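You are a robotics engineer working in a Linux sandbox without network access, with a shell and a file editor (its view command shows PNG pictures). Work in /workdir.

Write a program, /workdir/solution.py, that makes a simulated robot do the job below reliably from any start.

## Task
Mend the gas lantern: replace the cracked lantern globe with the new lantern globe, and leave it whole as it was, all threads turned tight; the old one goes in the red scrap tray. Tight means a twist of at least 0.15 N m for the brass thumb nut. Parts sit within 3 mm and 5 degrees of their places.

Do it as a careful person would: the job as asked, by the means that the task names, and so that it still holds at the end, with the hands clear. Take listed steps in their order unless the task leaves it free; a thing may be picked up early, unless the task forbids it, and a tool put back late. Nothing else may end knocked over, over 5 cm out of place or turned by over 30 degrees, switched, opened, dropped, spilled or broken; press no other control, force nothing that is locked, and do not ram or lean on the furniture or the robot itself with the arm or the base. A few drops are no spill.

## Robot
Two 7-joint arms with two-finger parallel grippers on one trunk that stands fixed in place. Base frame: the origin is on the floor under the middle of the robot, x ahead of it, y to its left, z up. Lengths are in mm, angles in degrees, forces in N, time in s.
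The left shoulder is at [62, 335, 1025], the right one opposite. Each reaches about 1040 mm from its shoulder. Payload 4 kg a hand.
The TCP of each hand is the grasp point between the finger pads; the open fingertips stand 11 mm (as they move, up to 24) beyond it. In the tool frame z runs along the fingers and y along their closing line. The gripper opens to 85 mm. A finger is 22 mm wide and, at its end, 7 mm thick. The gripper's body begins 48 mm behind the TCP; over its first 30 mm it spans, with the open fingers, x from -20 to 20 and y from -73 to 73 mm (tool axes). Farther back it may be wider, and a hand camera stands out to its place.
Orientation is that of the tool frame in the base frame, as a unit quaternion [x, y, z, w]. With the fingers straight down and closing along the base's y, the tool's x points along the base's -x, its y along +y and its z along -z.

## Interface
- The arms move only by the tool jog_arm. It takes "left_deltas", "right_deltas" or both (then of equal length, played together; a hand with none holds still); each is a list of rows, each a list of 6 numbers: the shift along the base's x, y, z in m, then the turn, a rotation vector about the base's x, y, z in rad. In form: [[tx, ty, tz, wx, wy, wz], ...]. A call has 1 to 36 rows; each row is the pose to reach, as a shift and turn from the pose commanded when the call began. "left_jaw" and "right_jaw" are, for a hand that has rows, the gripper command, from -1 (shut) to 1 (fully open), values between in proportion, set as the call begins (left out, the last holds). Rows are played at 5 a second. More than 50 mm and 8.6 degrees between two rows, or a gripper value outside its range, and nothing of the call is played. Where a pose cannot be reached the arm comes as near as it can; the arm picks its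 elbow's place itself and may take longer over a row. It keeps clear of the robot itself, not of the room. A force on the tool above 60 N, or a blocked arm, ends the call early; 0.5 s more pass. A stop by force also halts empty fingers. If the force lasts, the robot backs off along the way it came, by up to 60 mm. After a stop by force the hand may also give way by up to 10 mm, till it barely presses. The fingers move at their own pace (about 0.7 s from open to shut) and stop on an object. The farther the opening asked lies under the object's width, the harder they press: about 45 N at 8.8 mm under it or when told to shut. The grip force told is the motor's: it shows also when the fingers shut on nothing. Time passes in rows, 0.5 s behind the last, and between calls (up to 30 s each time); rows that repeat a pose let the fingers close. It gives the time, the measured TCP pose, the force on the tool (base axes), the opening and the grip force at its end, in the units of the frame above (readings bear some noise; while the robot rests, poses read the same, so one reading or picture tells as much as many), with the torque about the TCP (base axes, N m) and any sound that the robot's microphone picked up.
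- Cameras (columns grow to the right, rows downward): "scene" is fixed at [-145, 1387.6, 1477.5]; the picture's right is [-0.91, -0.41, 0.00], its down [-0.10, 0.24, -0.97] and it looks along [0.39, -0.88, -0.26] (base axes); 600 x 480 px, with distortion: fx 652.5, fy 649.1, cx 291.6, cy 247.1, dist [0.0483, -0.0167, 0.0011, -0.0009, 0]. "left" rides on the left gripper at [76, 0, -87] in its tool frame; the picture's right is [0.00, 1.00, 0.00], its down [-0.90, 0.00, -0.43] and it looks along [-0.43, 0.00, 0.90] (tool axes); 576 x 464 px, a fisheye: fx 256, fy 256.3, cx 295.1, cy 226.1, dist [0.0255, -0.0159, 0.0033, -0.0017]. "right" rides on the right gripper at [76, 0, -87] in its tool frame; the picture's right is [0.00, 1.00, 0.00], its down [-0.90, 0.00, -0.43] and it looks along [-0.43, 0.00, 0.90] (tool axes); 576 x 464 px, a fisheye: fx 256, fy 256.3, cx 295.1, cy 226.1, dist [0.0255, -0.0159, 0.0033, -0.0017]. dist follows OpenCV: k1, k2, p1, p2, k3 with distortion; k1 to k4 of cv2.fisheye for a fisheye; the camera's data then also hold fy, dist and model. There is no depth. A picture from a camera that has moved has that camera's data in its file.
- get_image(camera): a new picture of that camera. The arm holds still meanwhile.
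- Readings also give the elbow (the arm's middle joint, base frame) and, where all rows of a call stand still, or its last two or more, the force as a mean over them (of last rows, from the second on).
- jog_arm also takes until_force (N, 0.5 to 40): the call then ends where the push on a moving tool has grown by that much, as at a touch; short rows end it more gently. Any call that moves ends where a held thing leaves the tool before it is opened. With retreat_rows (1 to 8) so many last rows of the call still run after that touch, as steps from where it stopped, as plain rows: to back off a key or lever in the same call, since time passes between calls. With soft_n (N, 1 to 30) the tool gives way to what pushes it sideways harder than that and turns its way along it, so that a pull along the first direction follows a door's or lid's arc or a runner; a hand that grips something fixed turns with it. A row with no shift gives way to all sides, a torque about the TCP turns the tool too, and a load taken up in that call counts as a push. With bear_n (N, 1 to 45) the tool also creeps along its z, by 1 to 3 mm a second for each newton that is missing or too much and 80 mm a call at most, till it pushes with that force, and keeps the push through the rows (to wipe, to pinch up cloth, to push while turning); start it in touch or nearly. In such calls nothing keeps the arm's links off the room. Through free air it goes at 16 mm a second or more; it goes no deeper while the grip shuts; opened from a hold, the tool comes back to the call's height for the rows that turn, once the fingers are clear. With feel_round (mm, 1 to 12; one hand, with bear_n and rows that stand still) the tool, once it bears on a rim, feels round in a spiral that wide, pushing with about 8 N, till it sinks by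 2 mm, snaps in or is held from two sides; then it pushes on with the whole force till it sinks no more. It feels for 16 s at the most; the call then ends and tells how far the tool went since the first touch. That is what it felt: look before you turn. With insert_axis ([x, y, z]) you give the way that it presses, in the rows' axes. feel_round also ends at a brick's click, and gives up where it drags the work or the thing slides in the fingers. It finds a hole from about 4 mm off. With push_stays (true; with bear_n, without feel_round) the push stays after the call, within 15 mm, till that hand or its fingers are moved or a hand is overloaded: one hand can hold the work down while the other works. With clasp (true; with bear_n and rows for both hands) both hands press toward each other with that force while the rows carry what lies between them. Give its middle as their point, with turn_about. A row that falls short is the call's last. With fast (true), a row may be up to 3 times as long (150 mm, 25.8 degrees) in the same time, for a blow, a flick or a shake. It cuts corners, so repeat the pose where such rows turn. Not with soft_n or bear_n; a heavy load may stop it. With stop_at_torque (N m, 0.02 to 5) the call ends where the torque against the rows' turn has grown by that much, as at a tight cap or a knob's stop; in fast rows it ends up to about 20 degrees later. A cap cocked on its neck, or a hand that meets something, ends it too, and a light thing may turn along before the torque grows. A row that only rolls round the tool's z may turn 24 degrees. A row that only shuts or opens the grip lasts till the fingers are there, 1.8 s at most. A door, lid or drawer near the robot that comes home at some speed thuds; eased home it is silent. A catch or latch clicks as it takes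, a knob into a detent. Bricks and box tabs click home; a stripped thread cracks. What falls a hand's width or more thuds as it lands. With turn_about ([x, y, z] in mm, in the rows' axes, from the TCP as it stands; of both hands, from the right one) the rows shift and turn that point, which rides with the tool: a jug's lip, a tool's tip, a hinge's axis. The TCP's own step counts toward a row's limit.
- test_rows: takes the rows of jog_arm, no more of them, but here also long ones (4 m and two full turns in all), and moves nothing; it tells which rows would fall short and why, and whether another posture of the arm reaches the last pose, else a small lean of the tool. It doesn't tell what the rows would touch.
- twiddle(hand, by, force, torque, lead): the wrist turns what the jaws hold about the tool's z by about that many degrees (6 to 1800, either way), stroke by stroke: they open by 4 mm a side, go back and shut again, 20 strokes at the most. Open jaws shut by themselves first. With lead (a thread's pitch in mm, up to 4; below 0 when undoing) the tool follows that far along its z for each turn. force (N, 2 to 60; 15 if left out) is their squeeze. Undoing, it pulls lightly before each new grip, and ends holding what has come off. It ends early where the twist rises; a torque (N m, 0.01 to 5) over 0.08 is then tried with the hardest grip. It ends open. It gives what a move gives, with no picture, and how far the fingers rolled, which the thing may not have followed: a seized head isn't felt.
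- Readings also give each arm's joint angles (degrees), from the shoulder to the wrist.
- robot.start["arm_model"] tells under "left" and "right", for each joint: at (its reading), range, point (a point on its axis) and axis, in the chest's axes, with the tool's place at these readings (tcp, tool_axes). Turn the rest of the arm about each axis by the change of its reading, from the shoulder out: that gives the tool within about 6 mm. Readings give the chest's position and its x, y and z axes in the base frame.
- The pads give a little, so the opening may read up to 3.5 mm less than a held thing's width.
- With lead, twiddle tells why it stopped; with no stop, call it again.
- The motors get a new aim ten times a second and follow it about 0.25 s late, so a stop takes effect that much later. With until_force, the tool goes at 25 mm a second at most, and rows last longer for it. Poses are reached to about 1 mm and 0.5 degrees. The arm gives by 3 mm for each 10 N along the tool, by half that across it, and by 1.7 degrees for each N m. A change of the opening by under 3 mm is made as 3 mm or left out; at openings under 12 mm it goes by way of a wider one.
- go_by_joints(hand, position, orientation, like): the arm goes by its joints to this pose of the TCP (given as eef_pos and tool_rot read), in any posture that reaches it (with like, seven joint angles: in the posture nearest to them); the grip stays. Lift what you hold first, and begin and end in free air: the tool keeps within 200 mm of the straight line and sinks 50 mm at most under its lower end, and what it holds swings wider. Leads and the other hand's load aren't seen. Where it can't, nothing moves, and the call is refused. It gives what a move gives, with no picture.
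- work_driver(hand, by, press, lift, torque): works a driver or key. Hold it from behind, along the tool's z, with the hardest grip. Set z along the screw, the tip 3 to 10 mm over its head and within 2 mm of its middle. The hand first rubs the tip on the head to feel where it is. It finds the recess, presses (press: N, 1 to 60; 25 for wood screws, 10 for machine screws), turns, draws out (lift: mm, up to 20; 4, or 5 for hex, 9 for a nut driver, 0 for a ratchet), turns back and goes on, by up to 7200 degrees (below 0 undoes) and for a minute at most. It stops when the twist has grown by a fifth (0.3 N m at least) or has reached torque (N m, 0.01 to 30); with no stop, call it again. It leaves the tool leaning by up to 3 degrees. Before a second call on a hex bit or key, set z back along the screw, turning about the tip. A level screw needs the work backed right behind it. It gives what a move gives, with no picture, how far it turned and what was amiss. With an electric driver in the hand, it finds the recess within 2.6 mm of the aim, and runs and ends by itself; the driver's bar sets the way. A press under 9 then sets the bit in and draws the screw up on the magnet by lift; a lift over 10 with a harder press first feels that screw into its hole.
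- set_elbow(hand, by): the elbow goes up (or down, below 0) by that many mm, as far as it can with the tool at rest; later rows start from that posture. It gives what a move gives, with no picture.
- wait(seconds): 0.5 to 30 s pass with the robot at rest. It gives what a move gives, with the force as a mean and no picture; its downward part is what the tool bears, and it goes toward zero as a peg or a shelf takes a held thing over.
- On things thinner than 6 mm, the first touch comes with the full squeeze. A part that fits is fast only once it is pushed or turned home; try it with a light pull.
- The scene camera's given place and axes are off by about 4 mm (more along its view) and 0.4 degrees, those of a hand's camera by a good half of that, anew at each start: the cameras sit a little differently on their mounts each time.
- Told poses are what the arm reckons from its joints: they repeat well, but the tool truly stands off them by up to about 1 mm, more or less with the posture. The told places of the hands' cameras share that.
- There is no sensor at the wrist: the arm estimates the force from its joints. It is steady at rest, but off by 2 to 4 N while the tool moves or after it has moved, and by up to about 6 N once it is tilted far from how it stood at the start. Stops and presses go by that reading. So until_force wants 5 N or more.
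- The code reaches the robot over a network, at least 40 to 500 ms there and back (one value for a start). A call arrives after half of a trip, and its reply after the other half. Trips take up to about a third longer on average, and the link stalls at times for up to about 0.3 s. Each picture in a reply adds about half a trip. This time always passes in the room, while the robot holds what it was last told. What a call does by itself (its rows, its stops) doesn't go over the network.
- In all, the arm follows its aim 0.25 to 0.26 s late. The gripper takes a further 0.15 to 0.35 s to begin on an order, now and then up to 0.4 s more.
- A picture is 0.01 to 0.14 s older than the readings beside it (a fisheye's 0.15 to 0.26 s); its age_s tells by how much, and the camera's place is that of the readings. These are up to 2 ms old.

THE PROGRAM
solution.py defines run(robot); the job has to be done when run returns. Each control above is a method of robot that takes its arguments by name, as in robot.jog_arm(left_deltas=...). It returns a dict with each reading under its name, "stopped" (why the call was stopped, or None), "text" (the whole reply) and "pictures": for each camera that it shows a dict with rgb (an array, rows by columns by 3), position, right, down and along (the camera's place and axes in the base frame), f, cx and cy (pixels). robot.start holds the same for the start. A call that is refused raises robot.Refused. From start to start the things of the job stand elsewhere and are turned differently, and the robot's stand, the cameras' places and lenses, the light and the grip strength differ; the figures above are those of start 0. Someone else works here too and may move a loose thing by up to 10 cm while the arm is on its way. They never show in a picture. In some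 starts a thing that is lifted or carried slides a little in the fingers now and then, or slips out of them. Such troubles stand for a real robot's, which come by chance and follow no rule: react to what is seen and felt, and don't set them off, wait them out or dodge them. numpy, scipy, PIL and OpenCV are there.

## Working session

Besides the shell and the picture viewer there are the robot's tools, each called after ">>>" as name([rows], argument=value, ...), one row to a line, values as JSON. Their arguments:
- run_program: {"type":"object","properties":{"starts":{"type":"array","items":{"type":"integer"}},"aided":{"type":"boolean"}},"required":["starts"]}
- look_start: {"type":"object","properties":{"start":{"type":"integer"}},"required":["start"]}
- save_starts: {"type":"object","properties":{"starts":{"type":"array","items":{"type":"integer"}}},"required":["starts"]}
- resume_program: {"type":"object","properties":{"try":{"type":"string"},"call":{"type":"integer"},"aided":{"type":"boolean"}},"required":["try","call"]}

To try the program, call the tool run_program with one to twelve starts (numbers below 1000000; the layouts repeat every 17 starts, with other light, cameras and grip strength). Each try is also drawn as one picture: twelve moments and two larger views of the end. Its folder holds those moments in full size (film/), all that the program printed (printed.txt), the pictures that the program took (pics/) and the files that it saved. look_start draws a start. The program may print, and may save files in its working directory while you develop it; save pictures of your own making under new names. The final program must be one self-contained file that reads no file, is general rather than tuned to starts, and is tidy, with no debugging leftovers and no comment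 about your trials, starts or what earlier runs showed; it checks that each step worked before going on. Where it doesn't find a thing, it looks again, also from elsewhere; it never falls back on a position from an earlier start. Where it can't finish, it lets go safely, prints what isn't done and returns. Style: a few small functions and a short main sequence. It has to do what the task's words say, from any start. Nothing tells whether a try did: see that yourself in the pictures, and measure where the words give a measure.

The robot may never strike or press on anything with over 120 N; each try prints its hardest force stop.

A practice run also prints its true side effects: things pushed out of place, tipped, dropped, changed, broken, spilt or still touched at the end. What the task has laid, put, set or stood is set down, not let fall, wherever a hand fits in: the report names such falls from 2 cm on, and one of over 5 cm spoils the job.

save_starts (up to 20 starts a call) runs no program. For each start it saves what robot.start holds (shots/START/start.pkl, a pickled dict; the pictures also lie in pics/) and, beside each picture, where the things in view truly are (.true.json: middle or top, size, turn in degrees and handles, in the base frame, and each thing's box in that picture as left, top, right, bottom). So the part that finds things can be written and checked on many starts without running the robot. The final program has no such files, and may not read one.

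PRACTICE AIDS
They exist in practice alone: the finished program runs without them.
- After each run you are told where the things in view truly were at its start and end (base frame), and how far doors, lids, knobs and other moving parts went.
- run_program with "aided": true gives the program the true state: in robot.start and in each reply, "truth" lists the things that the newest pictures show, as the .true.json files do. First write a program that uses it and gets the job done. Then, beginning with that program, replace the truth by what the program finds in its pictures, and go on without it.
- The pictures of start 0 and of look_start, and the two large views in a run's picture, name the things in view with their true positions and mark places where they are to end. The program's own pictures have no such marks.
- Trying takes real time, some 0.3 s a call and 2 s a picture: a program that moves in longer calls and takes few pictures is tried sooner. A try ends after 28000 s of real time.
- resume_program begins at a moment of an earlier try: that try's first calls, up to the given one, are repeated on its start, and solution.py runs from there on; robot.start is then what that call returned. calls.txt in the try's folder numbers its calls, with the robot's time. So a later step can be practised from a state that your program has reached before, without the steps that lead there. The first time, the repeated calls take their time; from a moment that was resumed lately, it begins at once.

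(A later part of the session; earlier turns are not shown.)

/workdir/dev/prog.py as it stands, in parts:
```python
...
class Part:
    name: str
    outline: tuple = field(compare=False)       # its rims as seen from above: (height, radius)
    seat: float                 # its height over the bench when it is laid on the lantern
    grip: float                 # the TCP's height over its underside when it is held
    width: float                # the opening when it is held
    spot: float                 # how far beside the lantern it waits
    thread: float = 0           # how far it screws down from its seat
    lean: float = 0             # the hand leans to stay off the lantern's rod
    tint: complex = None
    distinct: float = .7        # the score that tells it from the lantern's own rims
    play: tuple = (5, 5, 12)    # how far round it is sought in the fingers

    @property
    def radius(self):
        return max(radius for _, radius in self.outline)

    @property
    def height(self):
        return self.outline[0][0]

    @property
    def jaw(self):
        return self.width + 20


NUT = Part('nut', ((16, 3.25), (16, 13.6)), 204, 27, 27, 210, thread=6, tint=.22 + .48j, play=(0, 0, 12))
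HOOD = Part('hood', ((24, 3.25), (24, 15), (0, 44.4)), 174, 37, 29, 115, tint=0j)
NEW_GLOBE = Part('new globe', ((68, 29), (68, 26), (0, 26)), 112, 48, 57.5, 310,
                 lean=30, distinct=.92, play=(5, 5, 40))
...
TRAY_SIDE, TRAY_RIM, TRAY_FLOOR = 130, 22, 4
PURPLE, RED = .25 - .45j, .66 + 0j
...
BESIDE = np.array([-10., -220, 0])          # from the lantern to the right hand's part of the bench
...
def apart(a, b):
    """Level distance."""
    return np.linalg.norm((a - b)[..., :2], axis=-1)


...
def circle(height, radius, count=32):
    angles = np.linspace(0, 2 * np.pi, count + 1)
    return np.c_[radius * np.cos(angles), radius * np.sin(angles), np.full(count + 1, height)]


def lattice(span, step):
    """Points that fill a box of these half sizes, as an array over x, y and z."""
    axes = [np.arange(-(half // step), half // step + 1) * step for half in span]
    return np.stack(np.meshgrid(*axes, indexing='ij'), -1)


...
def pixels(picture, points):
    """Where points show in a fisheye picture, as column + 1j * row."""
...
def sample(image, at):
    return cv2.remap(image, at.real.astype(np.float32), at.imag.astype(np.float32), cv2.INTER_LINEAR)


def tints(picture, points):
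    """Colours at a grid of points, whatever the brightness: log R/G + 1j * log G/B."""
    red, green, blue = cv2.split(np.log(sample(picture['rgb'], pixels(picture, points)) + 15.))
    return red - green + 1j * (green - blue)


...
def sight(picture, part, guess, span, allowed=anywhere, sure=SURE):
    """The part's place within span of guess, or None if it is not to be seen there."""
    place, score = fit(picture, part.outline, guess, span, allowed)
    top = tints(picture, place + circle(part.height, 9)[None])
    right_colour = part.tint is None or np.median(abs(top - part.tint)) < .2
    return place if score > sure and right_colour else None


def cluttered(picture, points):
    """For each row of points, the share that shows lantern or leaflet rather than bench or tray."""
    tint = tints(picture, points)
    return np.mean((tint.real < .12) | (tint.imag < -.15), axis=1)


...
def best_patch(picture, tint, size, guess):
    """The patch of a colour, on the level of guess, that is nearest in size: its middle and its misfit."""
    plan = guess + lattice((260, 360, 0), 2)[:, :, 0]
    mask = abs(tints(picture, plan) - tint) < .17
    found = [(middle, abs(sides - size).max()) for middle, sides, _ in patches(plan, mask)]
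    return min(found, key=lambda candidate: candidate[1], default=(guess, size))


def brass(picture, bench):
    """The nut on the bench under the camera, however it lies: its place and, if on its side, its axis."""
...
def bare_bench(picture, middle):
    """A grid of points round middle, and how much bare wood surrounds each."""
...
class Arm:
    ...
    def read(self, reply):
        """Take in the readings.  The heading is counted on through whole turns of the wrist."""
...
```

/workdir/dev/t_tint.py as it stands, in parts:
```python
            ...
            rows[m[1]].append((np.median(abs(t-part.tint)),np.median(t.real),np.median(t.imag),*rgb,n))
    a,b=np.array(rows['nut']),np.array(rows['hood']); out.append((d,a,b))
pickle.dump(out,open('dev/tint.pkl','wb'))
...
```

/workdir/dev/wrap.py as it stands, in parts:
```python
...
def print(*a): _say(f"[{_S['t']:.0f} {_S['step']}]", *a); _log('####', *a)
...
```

View /workdir/dev/v.png

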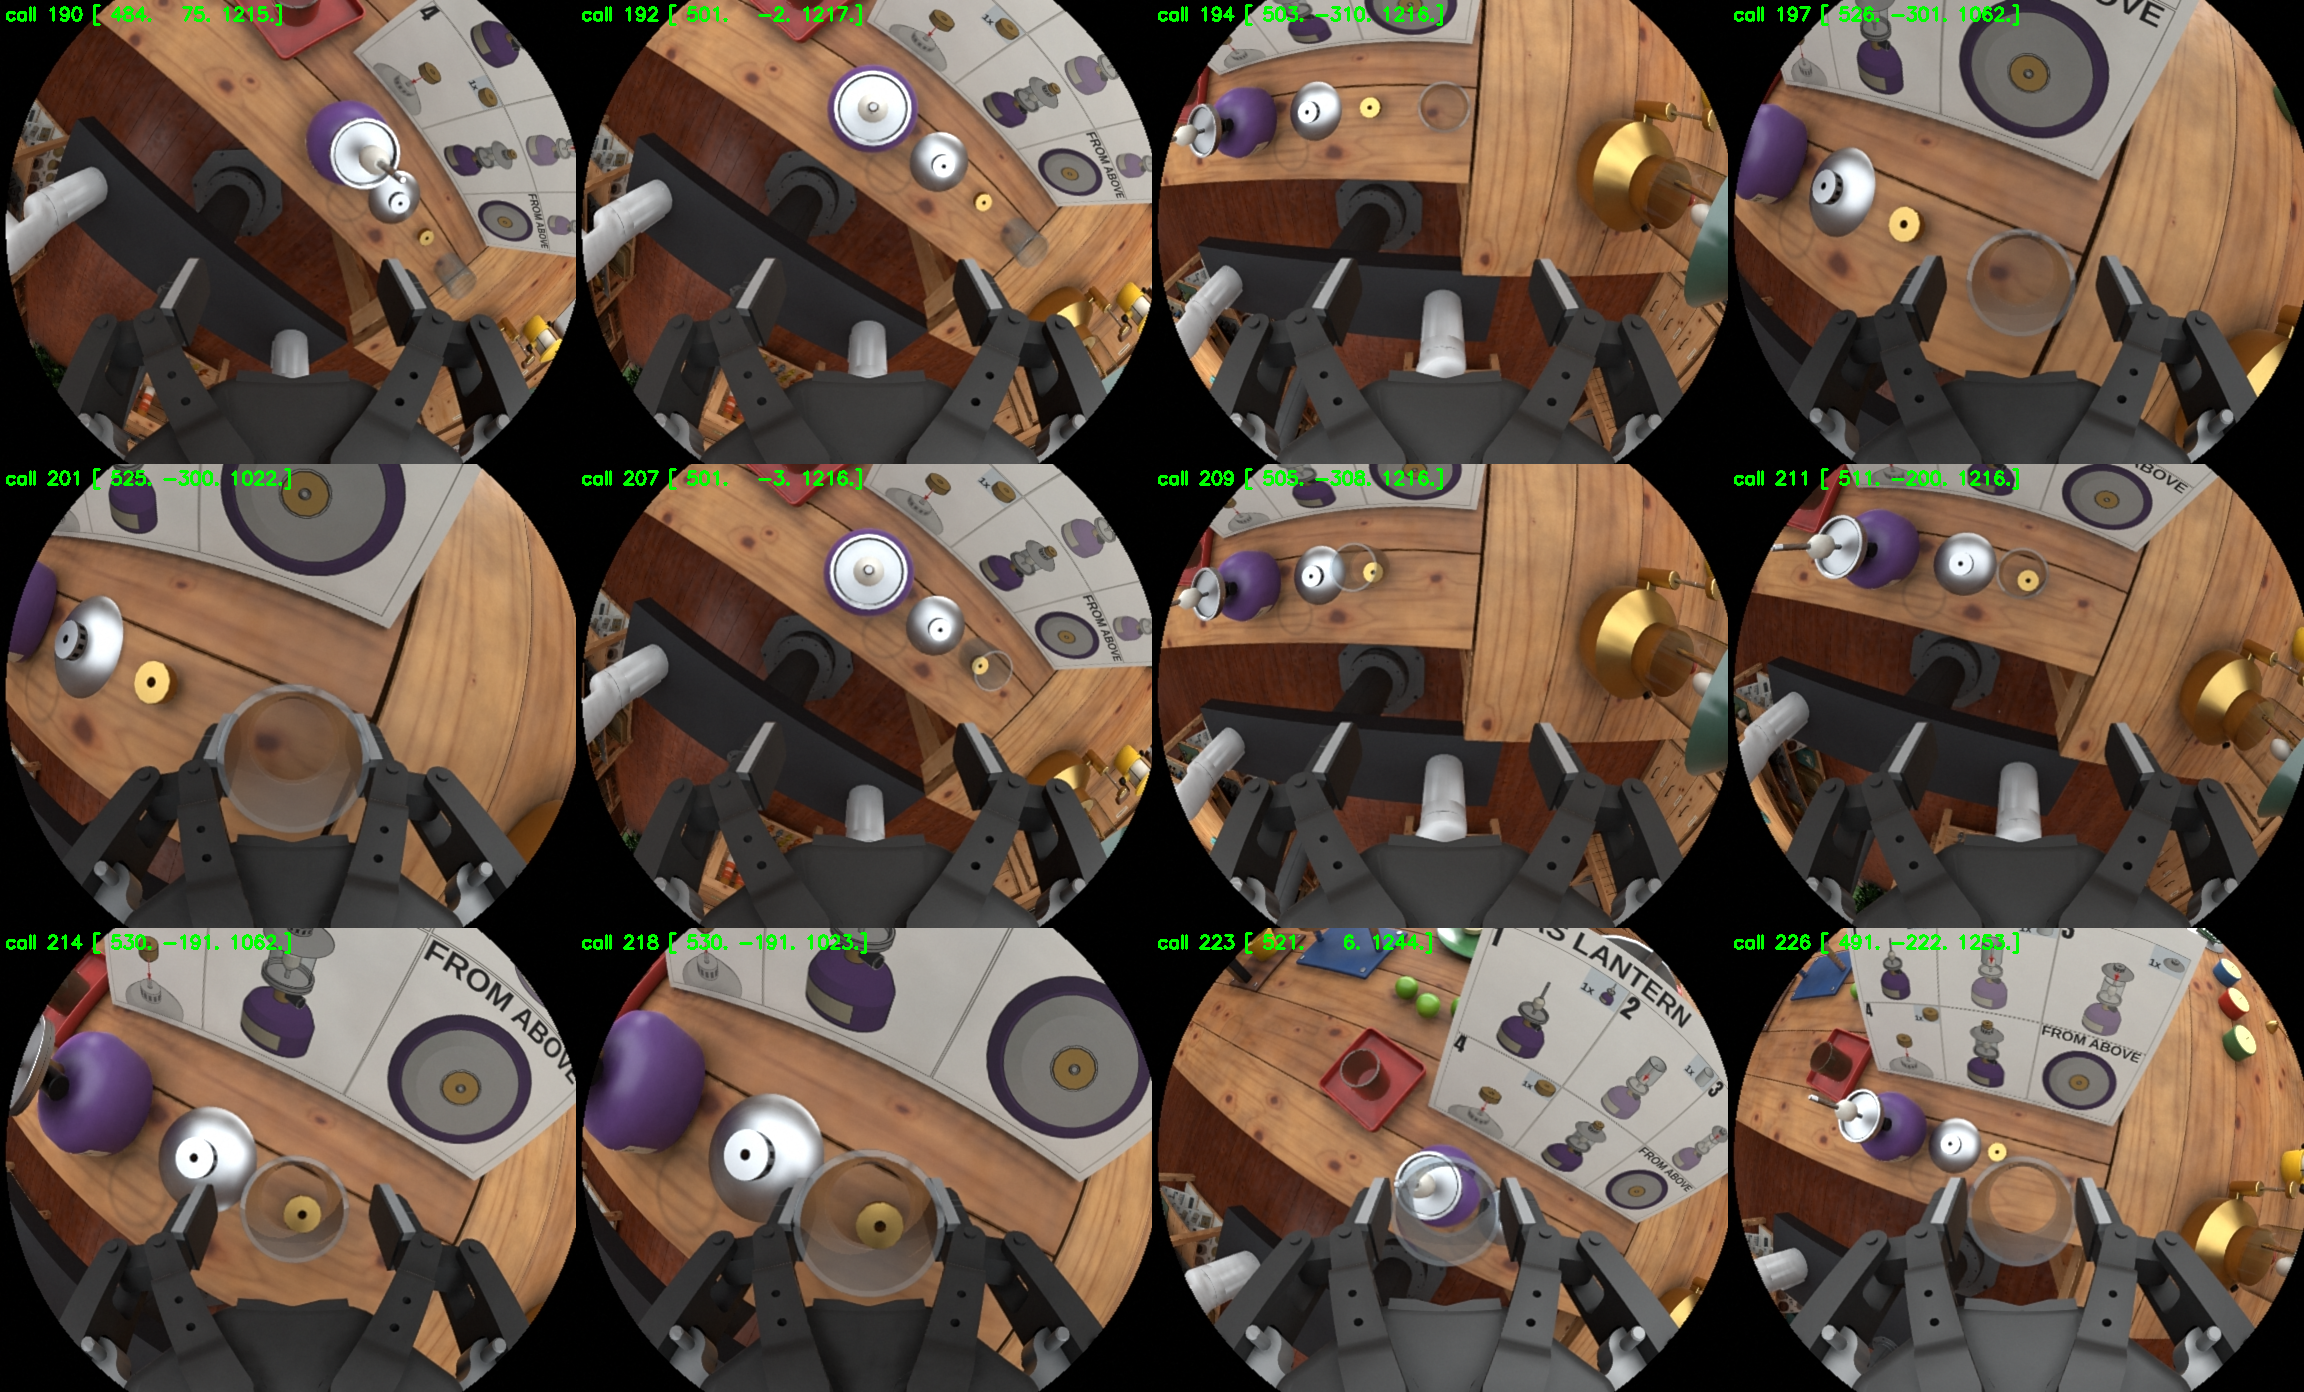

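```bash
cd /workdir; sed -i "s/a,b=np.array(rows\['nut'\]),np.array(rows\['hood'\]); out.append((d,a,b))/a,b=np.array(rows['nut']),np.array(rows['hood']); out+=[(d,a,b)] if len(a) and len(b) else []/" dev/t_tint.py; python dev/t_tint.py
```

```text
42
050_start2022 nut max 0.2 re 0.03 0.28 im 0.44 0.49 rgb [255. 248. 152.  14.] | hood 0.06 [-0.02 -0.02]
041_start117 nut max 0.15 re 0.09 0.26 im 0.41 0.49 rgb [225. 206. 131.   8.] | hood 0.07 [-0.05 -0.03]
040_start103 nut max 0.14 re 0.13 0.35 im 0.47 0.55 rgb [94. 62. 30.  6.] | hood 0.01 [-0.01  0.  ]
041_start112 nut max 0.13 re 0.09 0.22 im 0.44 0.47 rgb [206. 187. 115.   9.] | hood 0.11 [-0.09 -0.06]
050_start2020 nut max 0.13 re 0.11 0.28 im 0.41 0.48 rgb [194. 172. 108.   9.] | hood 0.11 [-0.07 -0.08]
041_start111 nut max 0.12 re 0.11 0.22 im 0.43 0.47 rgb [225. 200. 125.   6.] | hood 0.08 [-0.06 -0.05]
022_start21 nut max 0.12 re 0.1 0.24 im 0.45 0.49 rgb [245. 219. 134.   9.] | hood 0.09 [-0.08 -0.05]
050_start2024 nut max 0.12 re 0.1 0.26 im 0.45 0.51 rgb [230. 205. 125.  57.] | hood 0.06 [-0.05 -0.02]
043_start2004 nut max 0.06 re 0.16 0.27 im 0.47 0.5 rgb [214. 180. 106.   9.] | hood 0.03 [-0.02 -0.02]
041_start108 nut max 0.05 re 0.17 0.26 im 0.48 0.51 rgb [229. 193. 115.   9.] | hood 0.02 [-0.01 -0.02]
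nut re [0.03 0.1  0.16 0.28 0.35] im [0.41 0.44 0.48 0.53 0.55]
hood re [-0.1  -0.09 -0.04 -0.    0.09] im [-0.08 -0.08 -0.03  0.01  0.01] dist 0.10931610203663243
9 1.1920953315283658 0.007462721201589417 0.4401506660960539 [255. 252. 157.]
74 1.430046523184445 0.014925650216675912 0.46693143020876526 [255. 251. 152.]
```

View /workdir/dev/v.png

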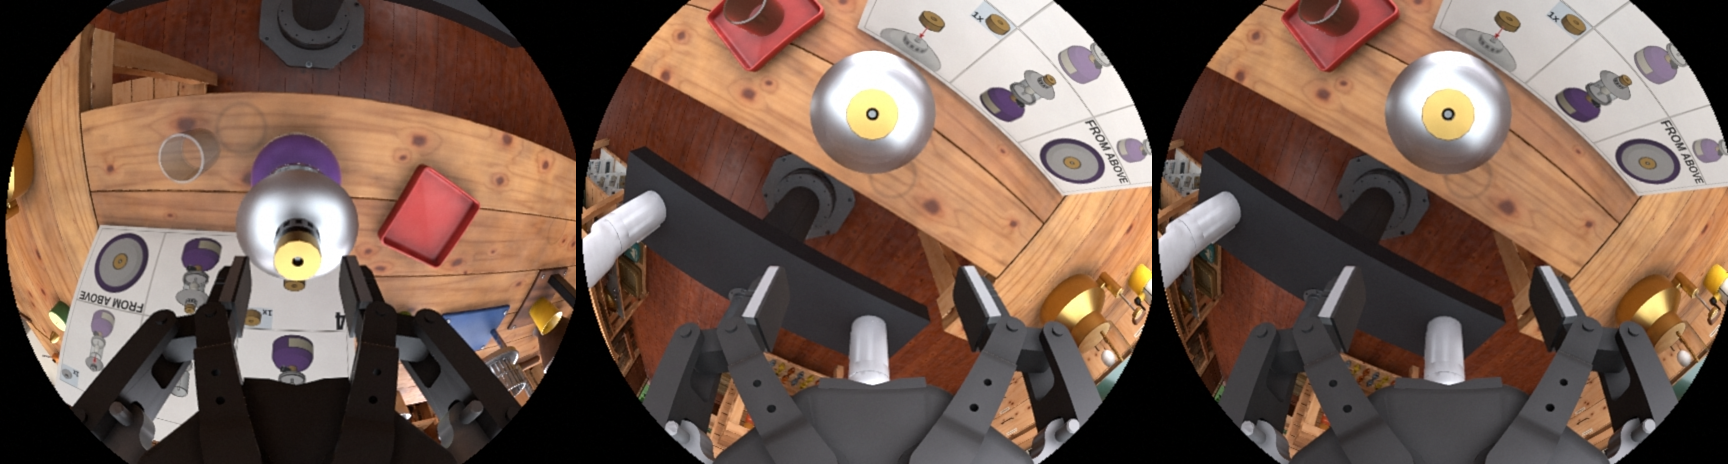

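```bash
cd /workdir; python - <<'E'
s=open('dev/prog.py').read()
def rep(a,b):
    global s
    assert s.count(a)==1,a
    s=s.replace(a,b)
rep("    tint: complex = None\n","    yellow: tuple = (-9, 9)     # bounds of log G/B on its top\n")
rep("thread=6, tint=.22 + .48j, play","thread=6, yellow=(.15, 1), play")
rep("29, 115, tint=0j)","29, 115, yellow=(-.25, .15))")
rep("""    top = tints(picture, place + circle(part.height, 9)[None])
    right_colour = part.tint is None or np.median(abs(top - part.tint)) < .2
    return place if score > sure and right_colour else None
""","""    yellow = np.median(tints(picture, place + circle(part.height, 9)[None]).imag)
    return place if score > sure and part.yellow[0] < yellow < part.yellow[1] else None
""")
open('dev/prog.py','w').write(s)
E
grep -n "\.tint" dev/prog.py
cat > dev/t_light.py <<'E'
import sys,re,glob,pickle,os; sys.path.insert(0,'dev')
from prog import *
from multiprocessing import Pool
np.set_printoptions(suppress=True,precision=2,linewidth=200)
def load(d,n,g):
    q=pickle.load(open(f'{d}/q{n:03d}.pkl','rb')); pic=dict(q['pic']); pic['rgb']=np.clip(cv2.imread(f'{d}/q{n:03d}.png')[...,::-1]*np.array(g),0,255).astype(np.uint8)
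    pic['position']=np.array(pic['position'])+Rotation.from_quat(q['read']['right_tool_rot']).apply(q['err']); return pic
G=[(1,1,1),(1.2,1.2,1.2),(.75,.75,.75),(1.05,1,.95),(.95,1,1.05),(1,1.05,1),(1,.95,1)]
def work(d):
    n=0; step=''; last={}; first={}; lantern=None; sights=[]
    for l in open(d+'/log.txt'):
        m=re.match(r'\s+pic (\d+)',l)
        if m: n=int(m[1]); last[step]=n; first.setdefault(step,n)
        if l.startswith('=='): step=l[3:].strip()
        m=re.match(r'\s+top tip \[(.*?)\]',l)
        if m: lantern=np.array(m[1].split(),float)
        m=re.match(r'\s+sight (nut|hood|new globe) \(130, 150, 0\) \[(.*?)\]',l)
        if m: sights.append((n,{'nut':NUT,'hood':HOOD,'new globe':NEW_GLOBE}[m[1]],np.array(m[2].split(),float)))
    R=[]
    for g in G:
        t=[best_patch(load(d,last[k],g),RED,TRAY_SIDE,lantern+[50,200,22])[1] for k in ('survey','scrap cracked globe')]
        pic=load(d,first['park new globe'],g); plan,room=bare_bench(pic,lantern+BESIDE)
        cl=max(cluttered(load(d,n,g),p+circle(0,part.radius+8,8)[None])[0] for n,part,p in sights)
        nut=[(n,p) for n,part,p in sights if part==NUT][-1]; b=brass(load(d,nut[0],g),lantern[2])
        R.append((*t,room.max(),cl,b is not None and apart(b[0],nut[1])<5))
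    return d,np.array(R)
ds=[d for d in sorted(glob.glob('runs/0[45]*')) if os.path.exists(d+'/q060.pkl')]
with Pool(4) as P: out=P.map(work,ds)
A=np.array([o[1] for o in out]); print(len(ds))
for i,g in enumerate(G): print(g,'tray misfit',np.sort(A[:,i,0])[-3:],np.sort(A[:,i,1])[-3:],'room',A[:,i,2].min(),'clutter',A[:,i,3].max().round(2),'brass',A[:,i,4].mean().round(2))
print([ (o[0][5:],o[1][0]) for o in out if o[1][0,:2].max()>15 or not o[1][0,4]])
E
python dev/t_light.py
```

```text
35
(1, 1, 1) tray misfit [21.04 21.32 24.57] [23.59 44.54 45.92] room 91.15038299560547 clutter 0.33 brass 1.0
(1.2, 1.2, 1.2) tray misfit [21.53 21.54 24.38] [22.53 24.55 46.74] room 90.393798828125 clutter 0.33 brass 0.94
(0.75, 0.75, 0.75) tray misfit [19.52 20.95 24.5 ] [46.74 47.67 52.33] room 92.0 clutter 0.33 brass 1.0
(1.05, 1, 0.95) tray misfit [23.05 24.35 25.87] [27.13 27.15 47.06] room 91.15038299560547 clutter 0.11 brass 1.0
(0.95, 1, 1.05) tray misfit [19.29 21.1  24.61] [69.72 74.06 83.33] room 90.78759765625 clutter 0.56 brass 1.0
(1, 1.05, 1) tray misfit [21.32 22.62 24.38] [77.51 78.7  81.27] room 91.181396484375 clutter 0.33 brass 1.0
(1, 0.95, 1) tray misfit [19.   22.13 24.5 ] [41.5  42.81 46.64] room 91.15038299560547 clutter 0.11 brass 1.0
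[('040_start102', array([15.12, 22.92, 97.18,  0.  ,  1.  ])), ('041_start107', array([11.99, 15.17, 98.  ,  0.  ,  1.  ])), ('041_start109', array([12.  , 22.39, 98.  ,  0.  ,  1.  ])), ('041_start111', array([24.57, 20.68, 98.  ,  0.11,  1.  ])), ('041_start112', array([ 8.83, 16.18, 98.  ,  0.11,  1.  ])), ('041_start114', array([15.5 , 11.44, 98.  ,  0.  ,  1.  ])), ('041_start117', array([12.01, 15.61, 92.  ,  0.  ,  1.  ])), ('043_start2004', array([11.86, 15.26, 94.  ,  0.  ,  1.  ])), ('043_start2006', array([ 9.19, 22.01, 98.  ,  0.  ,  1.  ])), ('043_start2008', array([14.82, 16.97, 93.18,  0.  ,  1.  ])), ('050_start2013', array([13.54, 17.72, 96.  ,  0.  ,  1.  ])), ('050_start2015', array([14.39, 20.59, 98.  ,  0.  ,  1.  ])), ('050_start2016', array([21.32, 14.05, 98.  ,  0.  ,  1.  ])), ('050_start2017', array([ 8.43, 44.54, 91.15,  0.  ,  1.  ])), ('050_start2018', array([ 8.75, 23.59, 98.  ,  0.  ,  1.  ])), ('050_start2022', array([21.04, 11.48, 98.  ,  0.  ,  1.  ])), ('050_start2023', array([11.  , 45.92, 97.58,  0.  ,  1.  ]))]
```

```bash
cd /workdir; cat > dev/t_tray.py <<'E'
import sys,re,glob,pickle,os; sys.path.insert(0,'dev')
from prog import *
np.set_printoptions(suppress=True,precision=2,linewidth=200)
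def load(d,n,g=(1,1,1)):
    q=pickle.load(open(f'{d}/q{n:03d}.pkl','rb')); pic=dict(q['pic']); pic['rgb']=np.clip(cv2.imread(f'{d}/q{n:03d}.png')[...,::-1]*np.array(g),0,255).astype(np.uint8)
    pic['position']=np.array(pic['position'])+Rotation.from_quat(q['read']['right_tool_rot']).apply(q['err']); return pic
TR={100:(534,160),101:(558,159),102:(596,181),103:(532,266),104:(557,232),105:(566,223),106:(604,115),107:(640,184),108:(617,120),109:(651,92),110:(655,98),111:(554,128),112:(553,190),113:(600,179),114:(593,121),115:(600,125),116:(603,183)}
TR={k%17:v for k,v in TR.items()}
def info(d):
    n=0; step=''; last={}
    for l in open(d+'/log.txt'):
        m=re.match(r'\s+pic (\d+)',l)
        if m: n=int(m[1]); last[step]=n
        if l.startswith('=='): step=l[3:].strip()
    return last['survey'],last['scrap cracked globe'],np.array([*TR[int(d.split('start')[1])%17],882.])
if __name__=='__main__':
    rows=[]
    for d,k in (('041_start111',0),('050_start2022',0),('050_start2016',0),('050_start2017',1),('050_start2023',1),('041_start109',1)):
        d='runs/'+d; i=info(d); pic=load(d,i[k]); plan=i[2]+lattice((150,150,0),1)[::-1,::-1,0]
        t=tints(pic,plan); rgb=sample(pic['rgb'],pixels(pic,plan))[...,::-1]
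        g=lambda a:cv2.cvtColor(np.clip(a,0,255).astype(np.uint8),cv2.COLOR_GRAY2BGR)
        rows.append(np.vstack([rgb,g(255*(abs(t-RED)<.17)),g(t.real*255),g((t.imag+.2)*350)]))
        c=apart(plan,i[2]); print(d,'tray re',np.percentile(t.real[c<55],[2,10,50,90,98]),'im',np.percentile(t.imag[c<55],[2,10,50,90,98]),'out re',np.percentile(t.real[c>100],[10,50,90,98]),'im',np.percentile(t.imag[c>100],[2,10,50,90]))
    cv2.imwrite('dev/v.png',np.hstack(rows))
E
python dev/t_tray.py
```

```text
runs/041_start111 tray re [0.   0.   0.6  0.67 0.69] im [-0.03 -0.02  0.    0.    0.01] out re [0.   0.25 0.34 0.51] im [0.   0.   0.05 0.27]
runs/050_start2022 tray re [0.   0.   0.65 0.74 0.76] im [-0.01  0.    0.    0.01  0.02] out re [0.   0.28 0.33 0.38] im [0.   0.   0.24 0.31]
runs/050_start2016 tray re [0.   0.   0.65 0.72 0.75] im [0.   0.   0.04 0.07 0.08] out re [0.   0.29 0.49 0.65] im [0.   0.   0.13 0.35]
runs/050_start2017 tray re [0.   0.   0.   0.64 0.73] im [-0.01  0.    0.    0.13  0.22] out re [0.   0.28 0.32 0.36] im [0.   0.   0.25 0.32]
runs/050_start2023 tray re [0.   0.   0.   0.64 0.72] im [-0.02  0.    0.    0.15  0.22] out re [0.   0.02 0.3  0.34] im [-0.42  0.    0.02  0.31]
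runs/041_start109 tray re [0.   0.   0.   0.68 0.81] im [-0.01  0.    0.    0.14  0.2 ] out re [0.   0.04 0.31 0.35] im [0.   0.   0.03 0.31]
```

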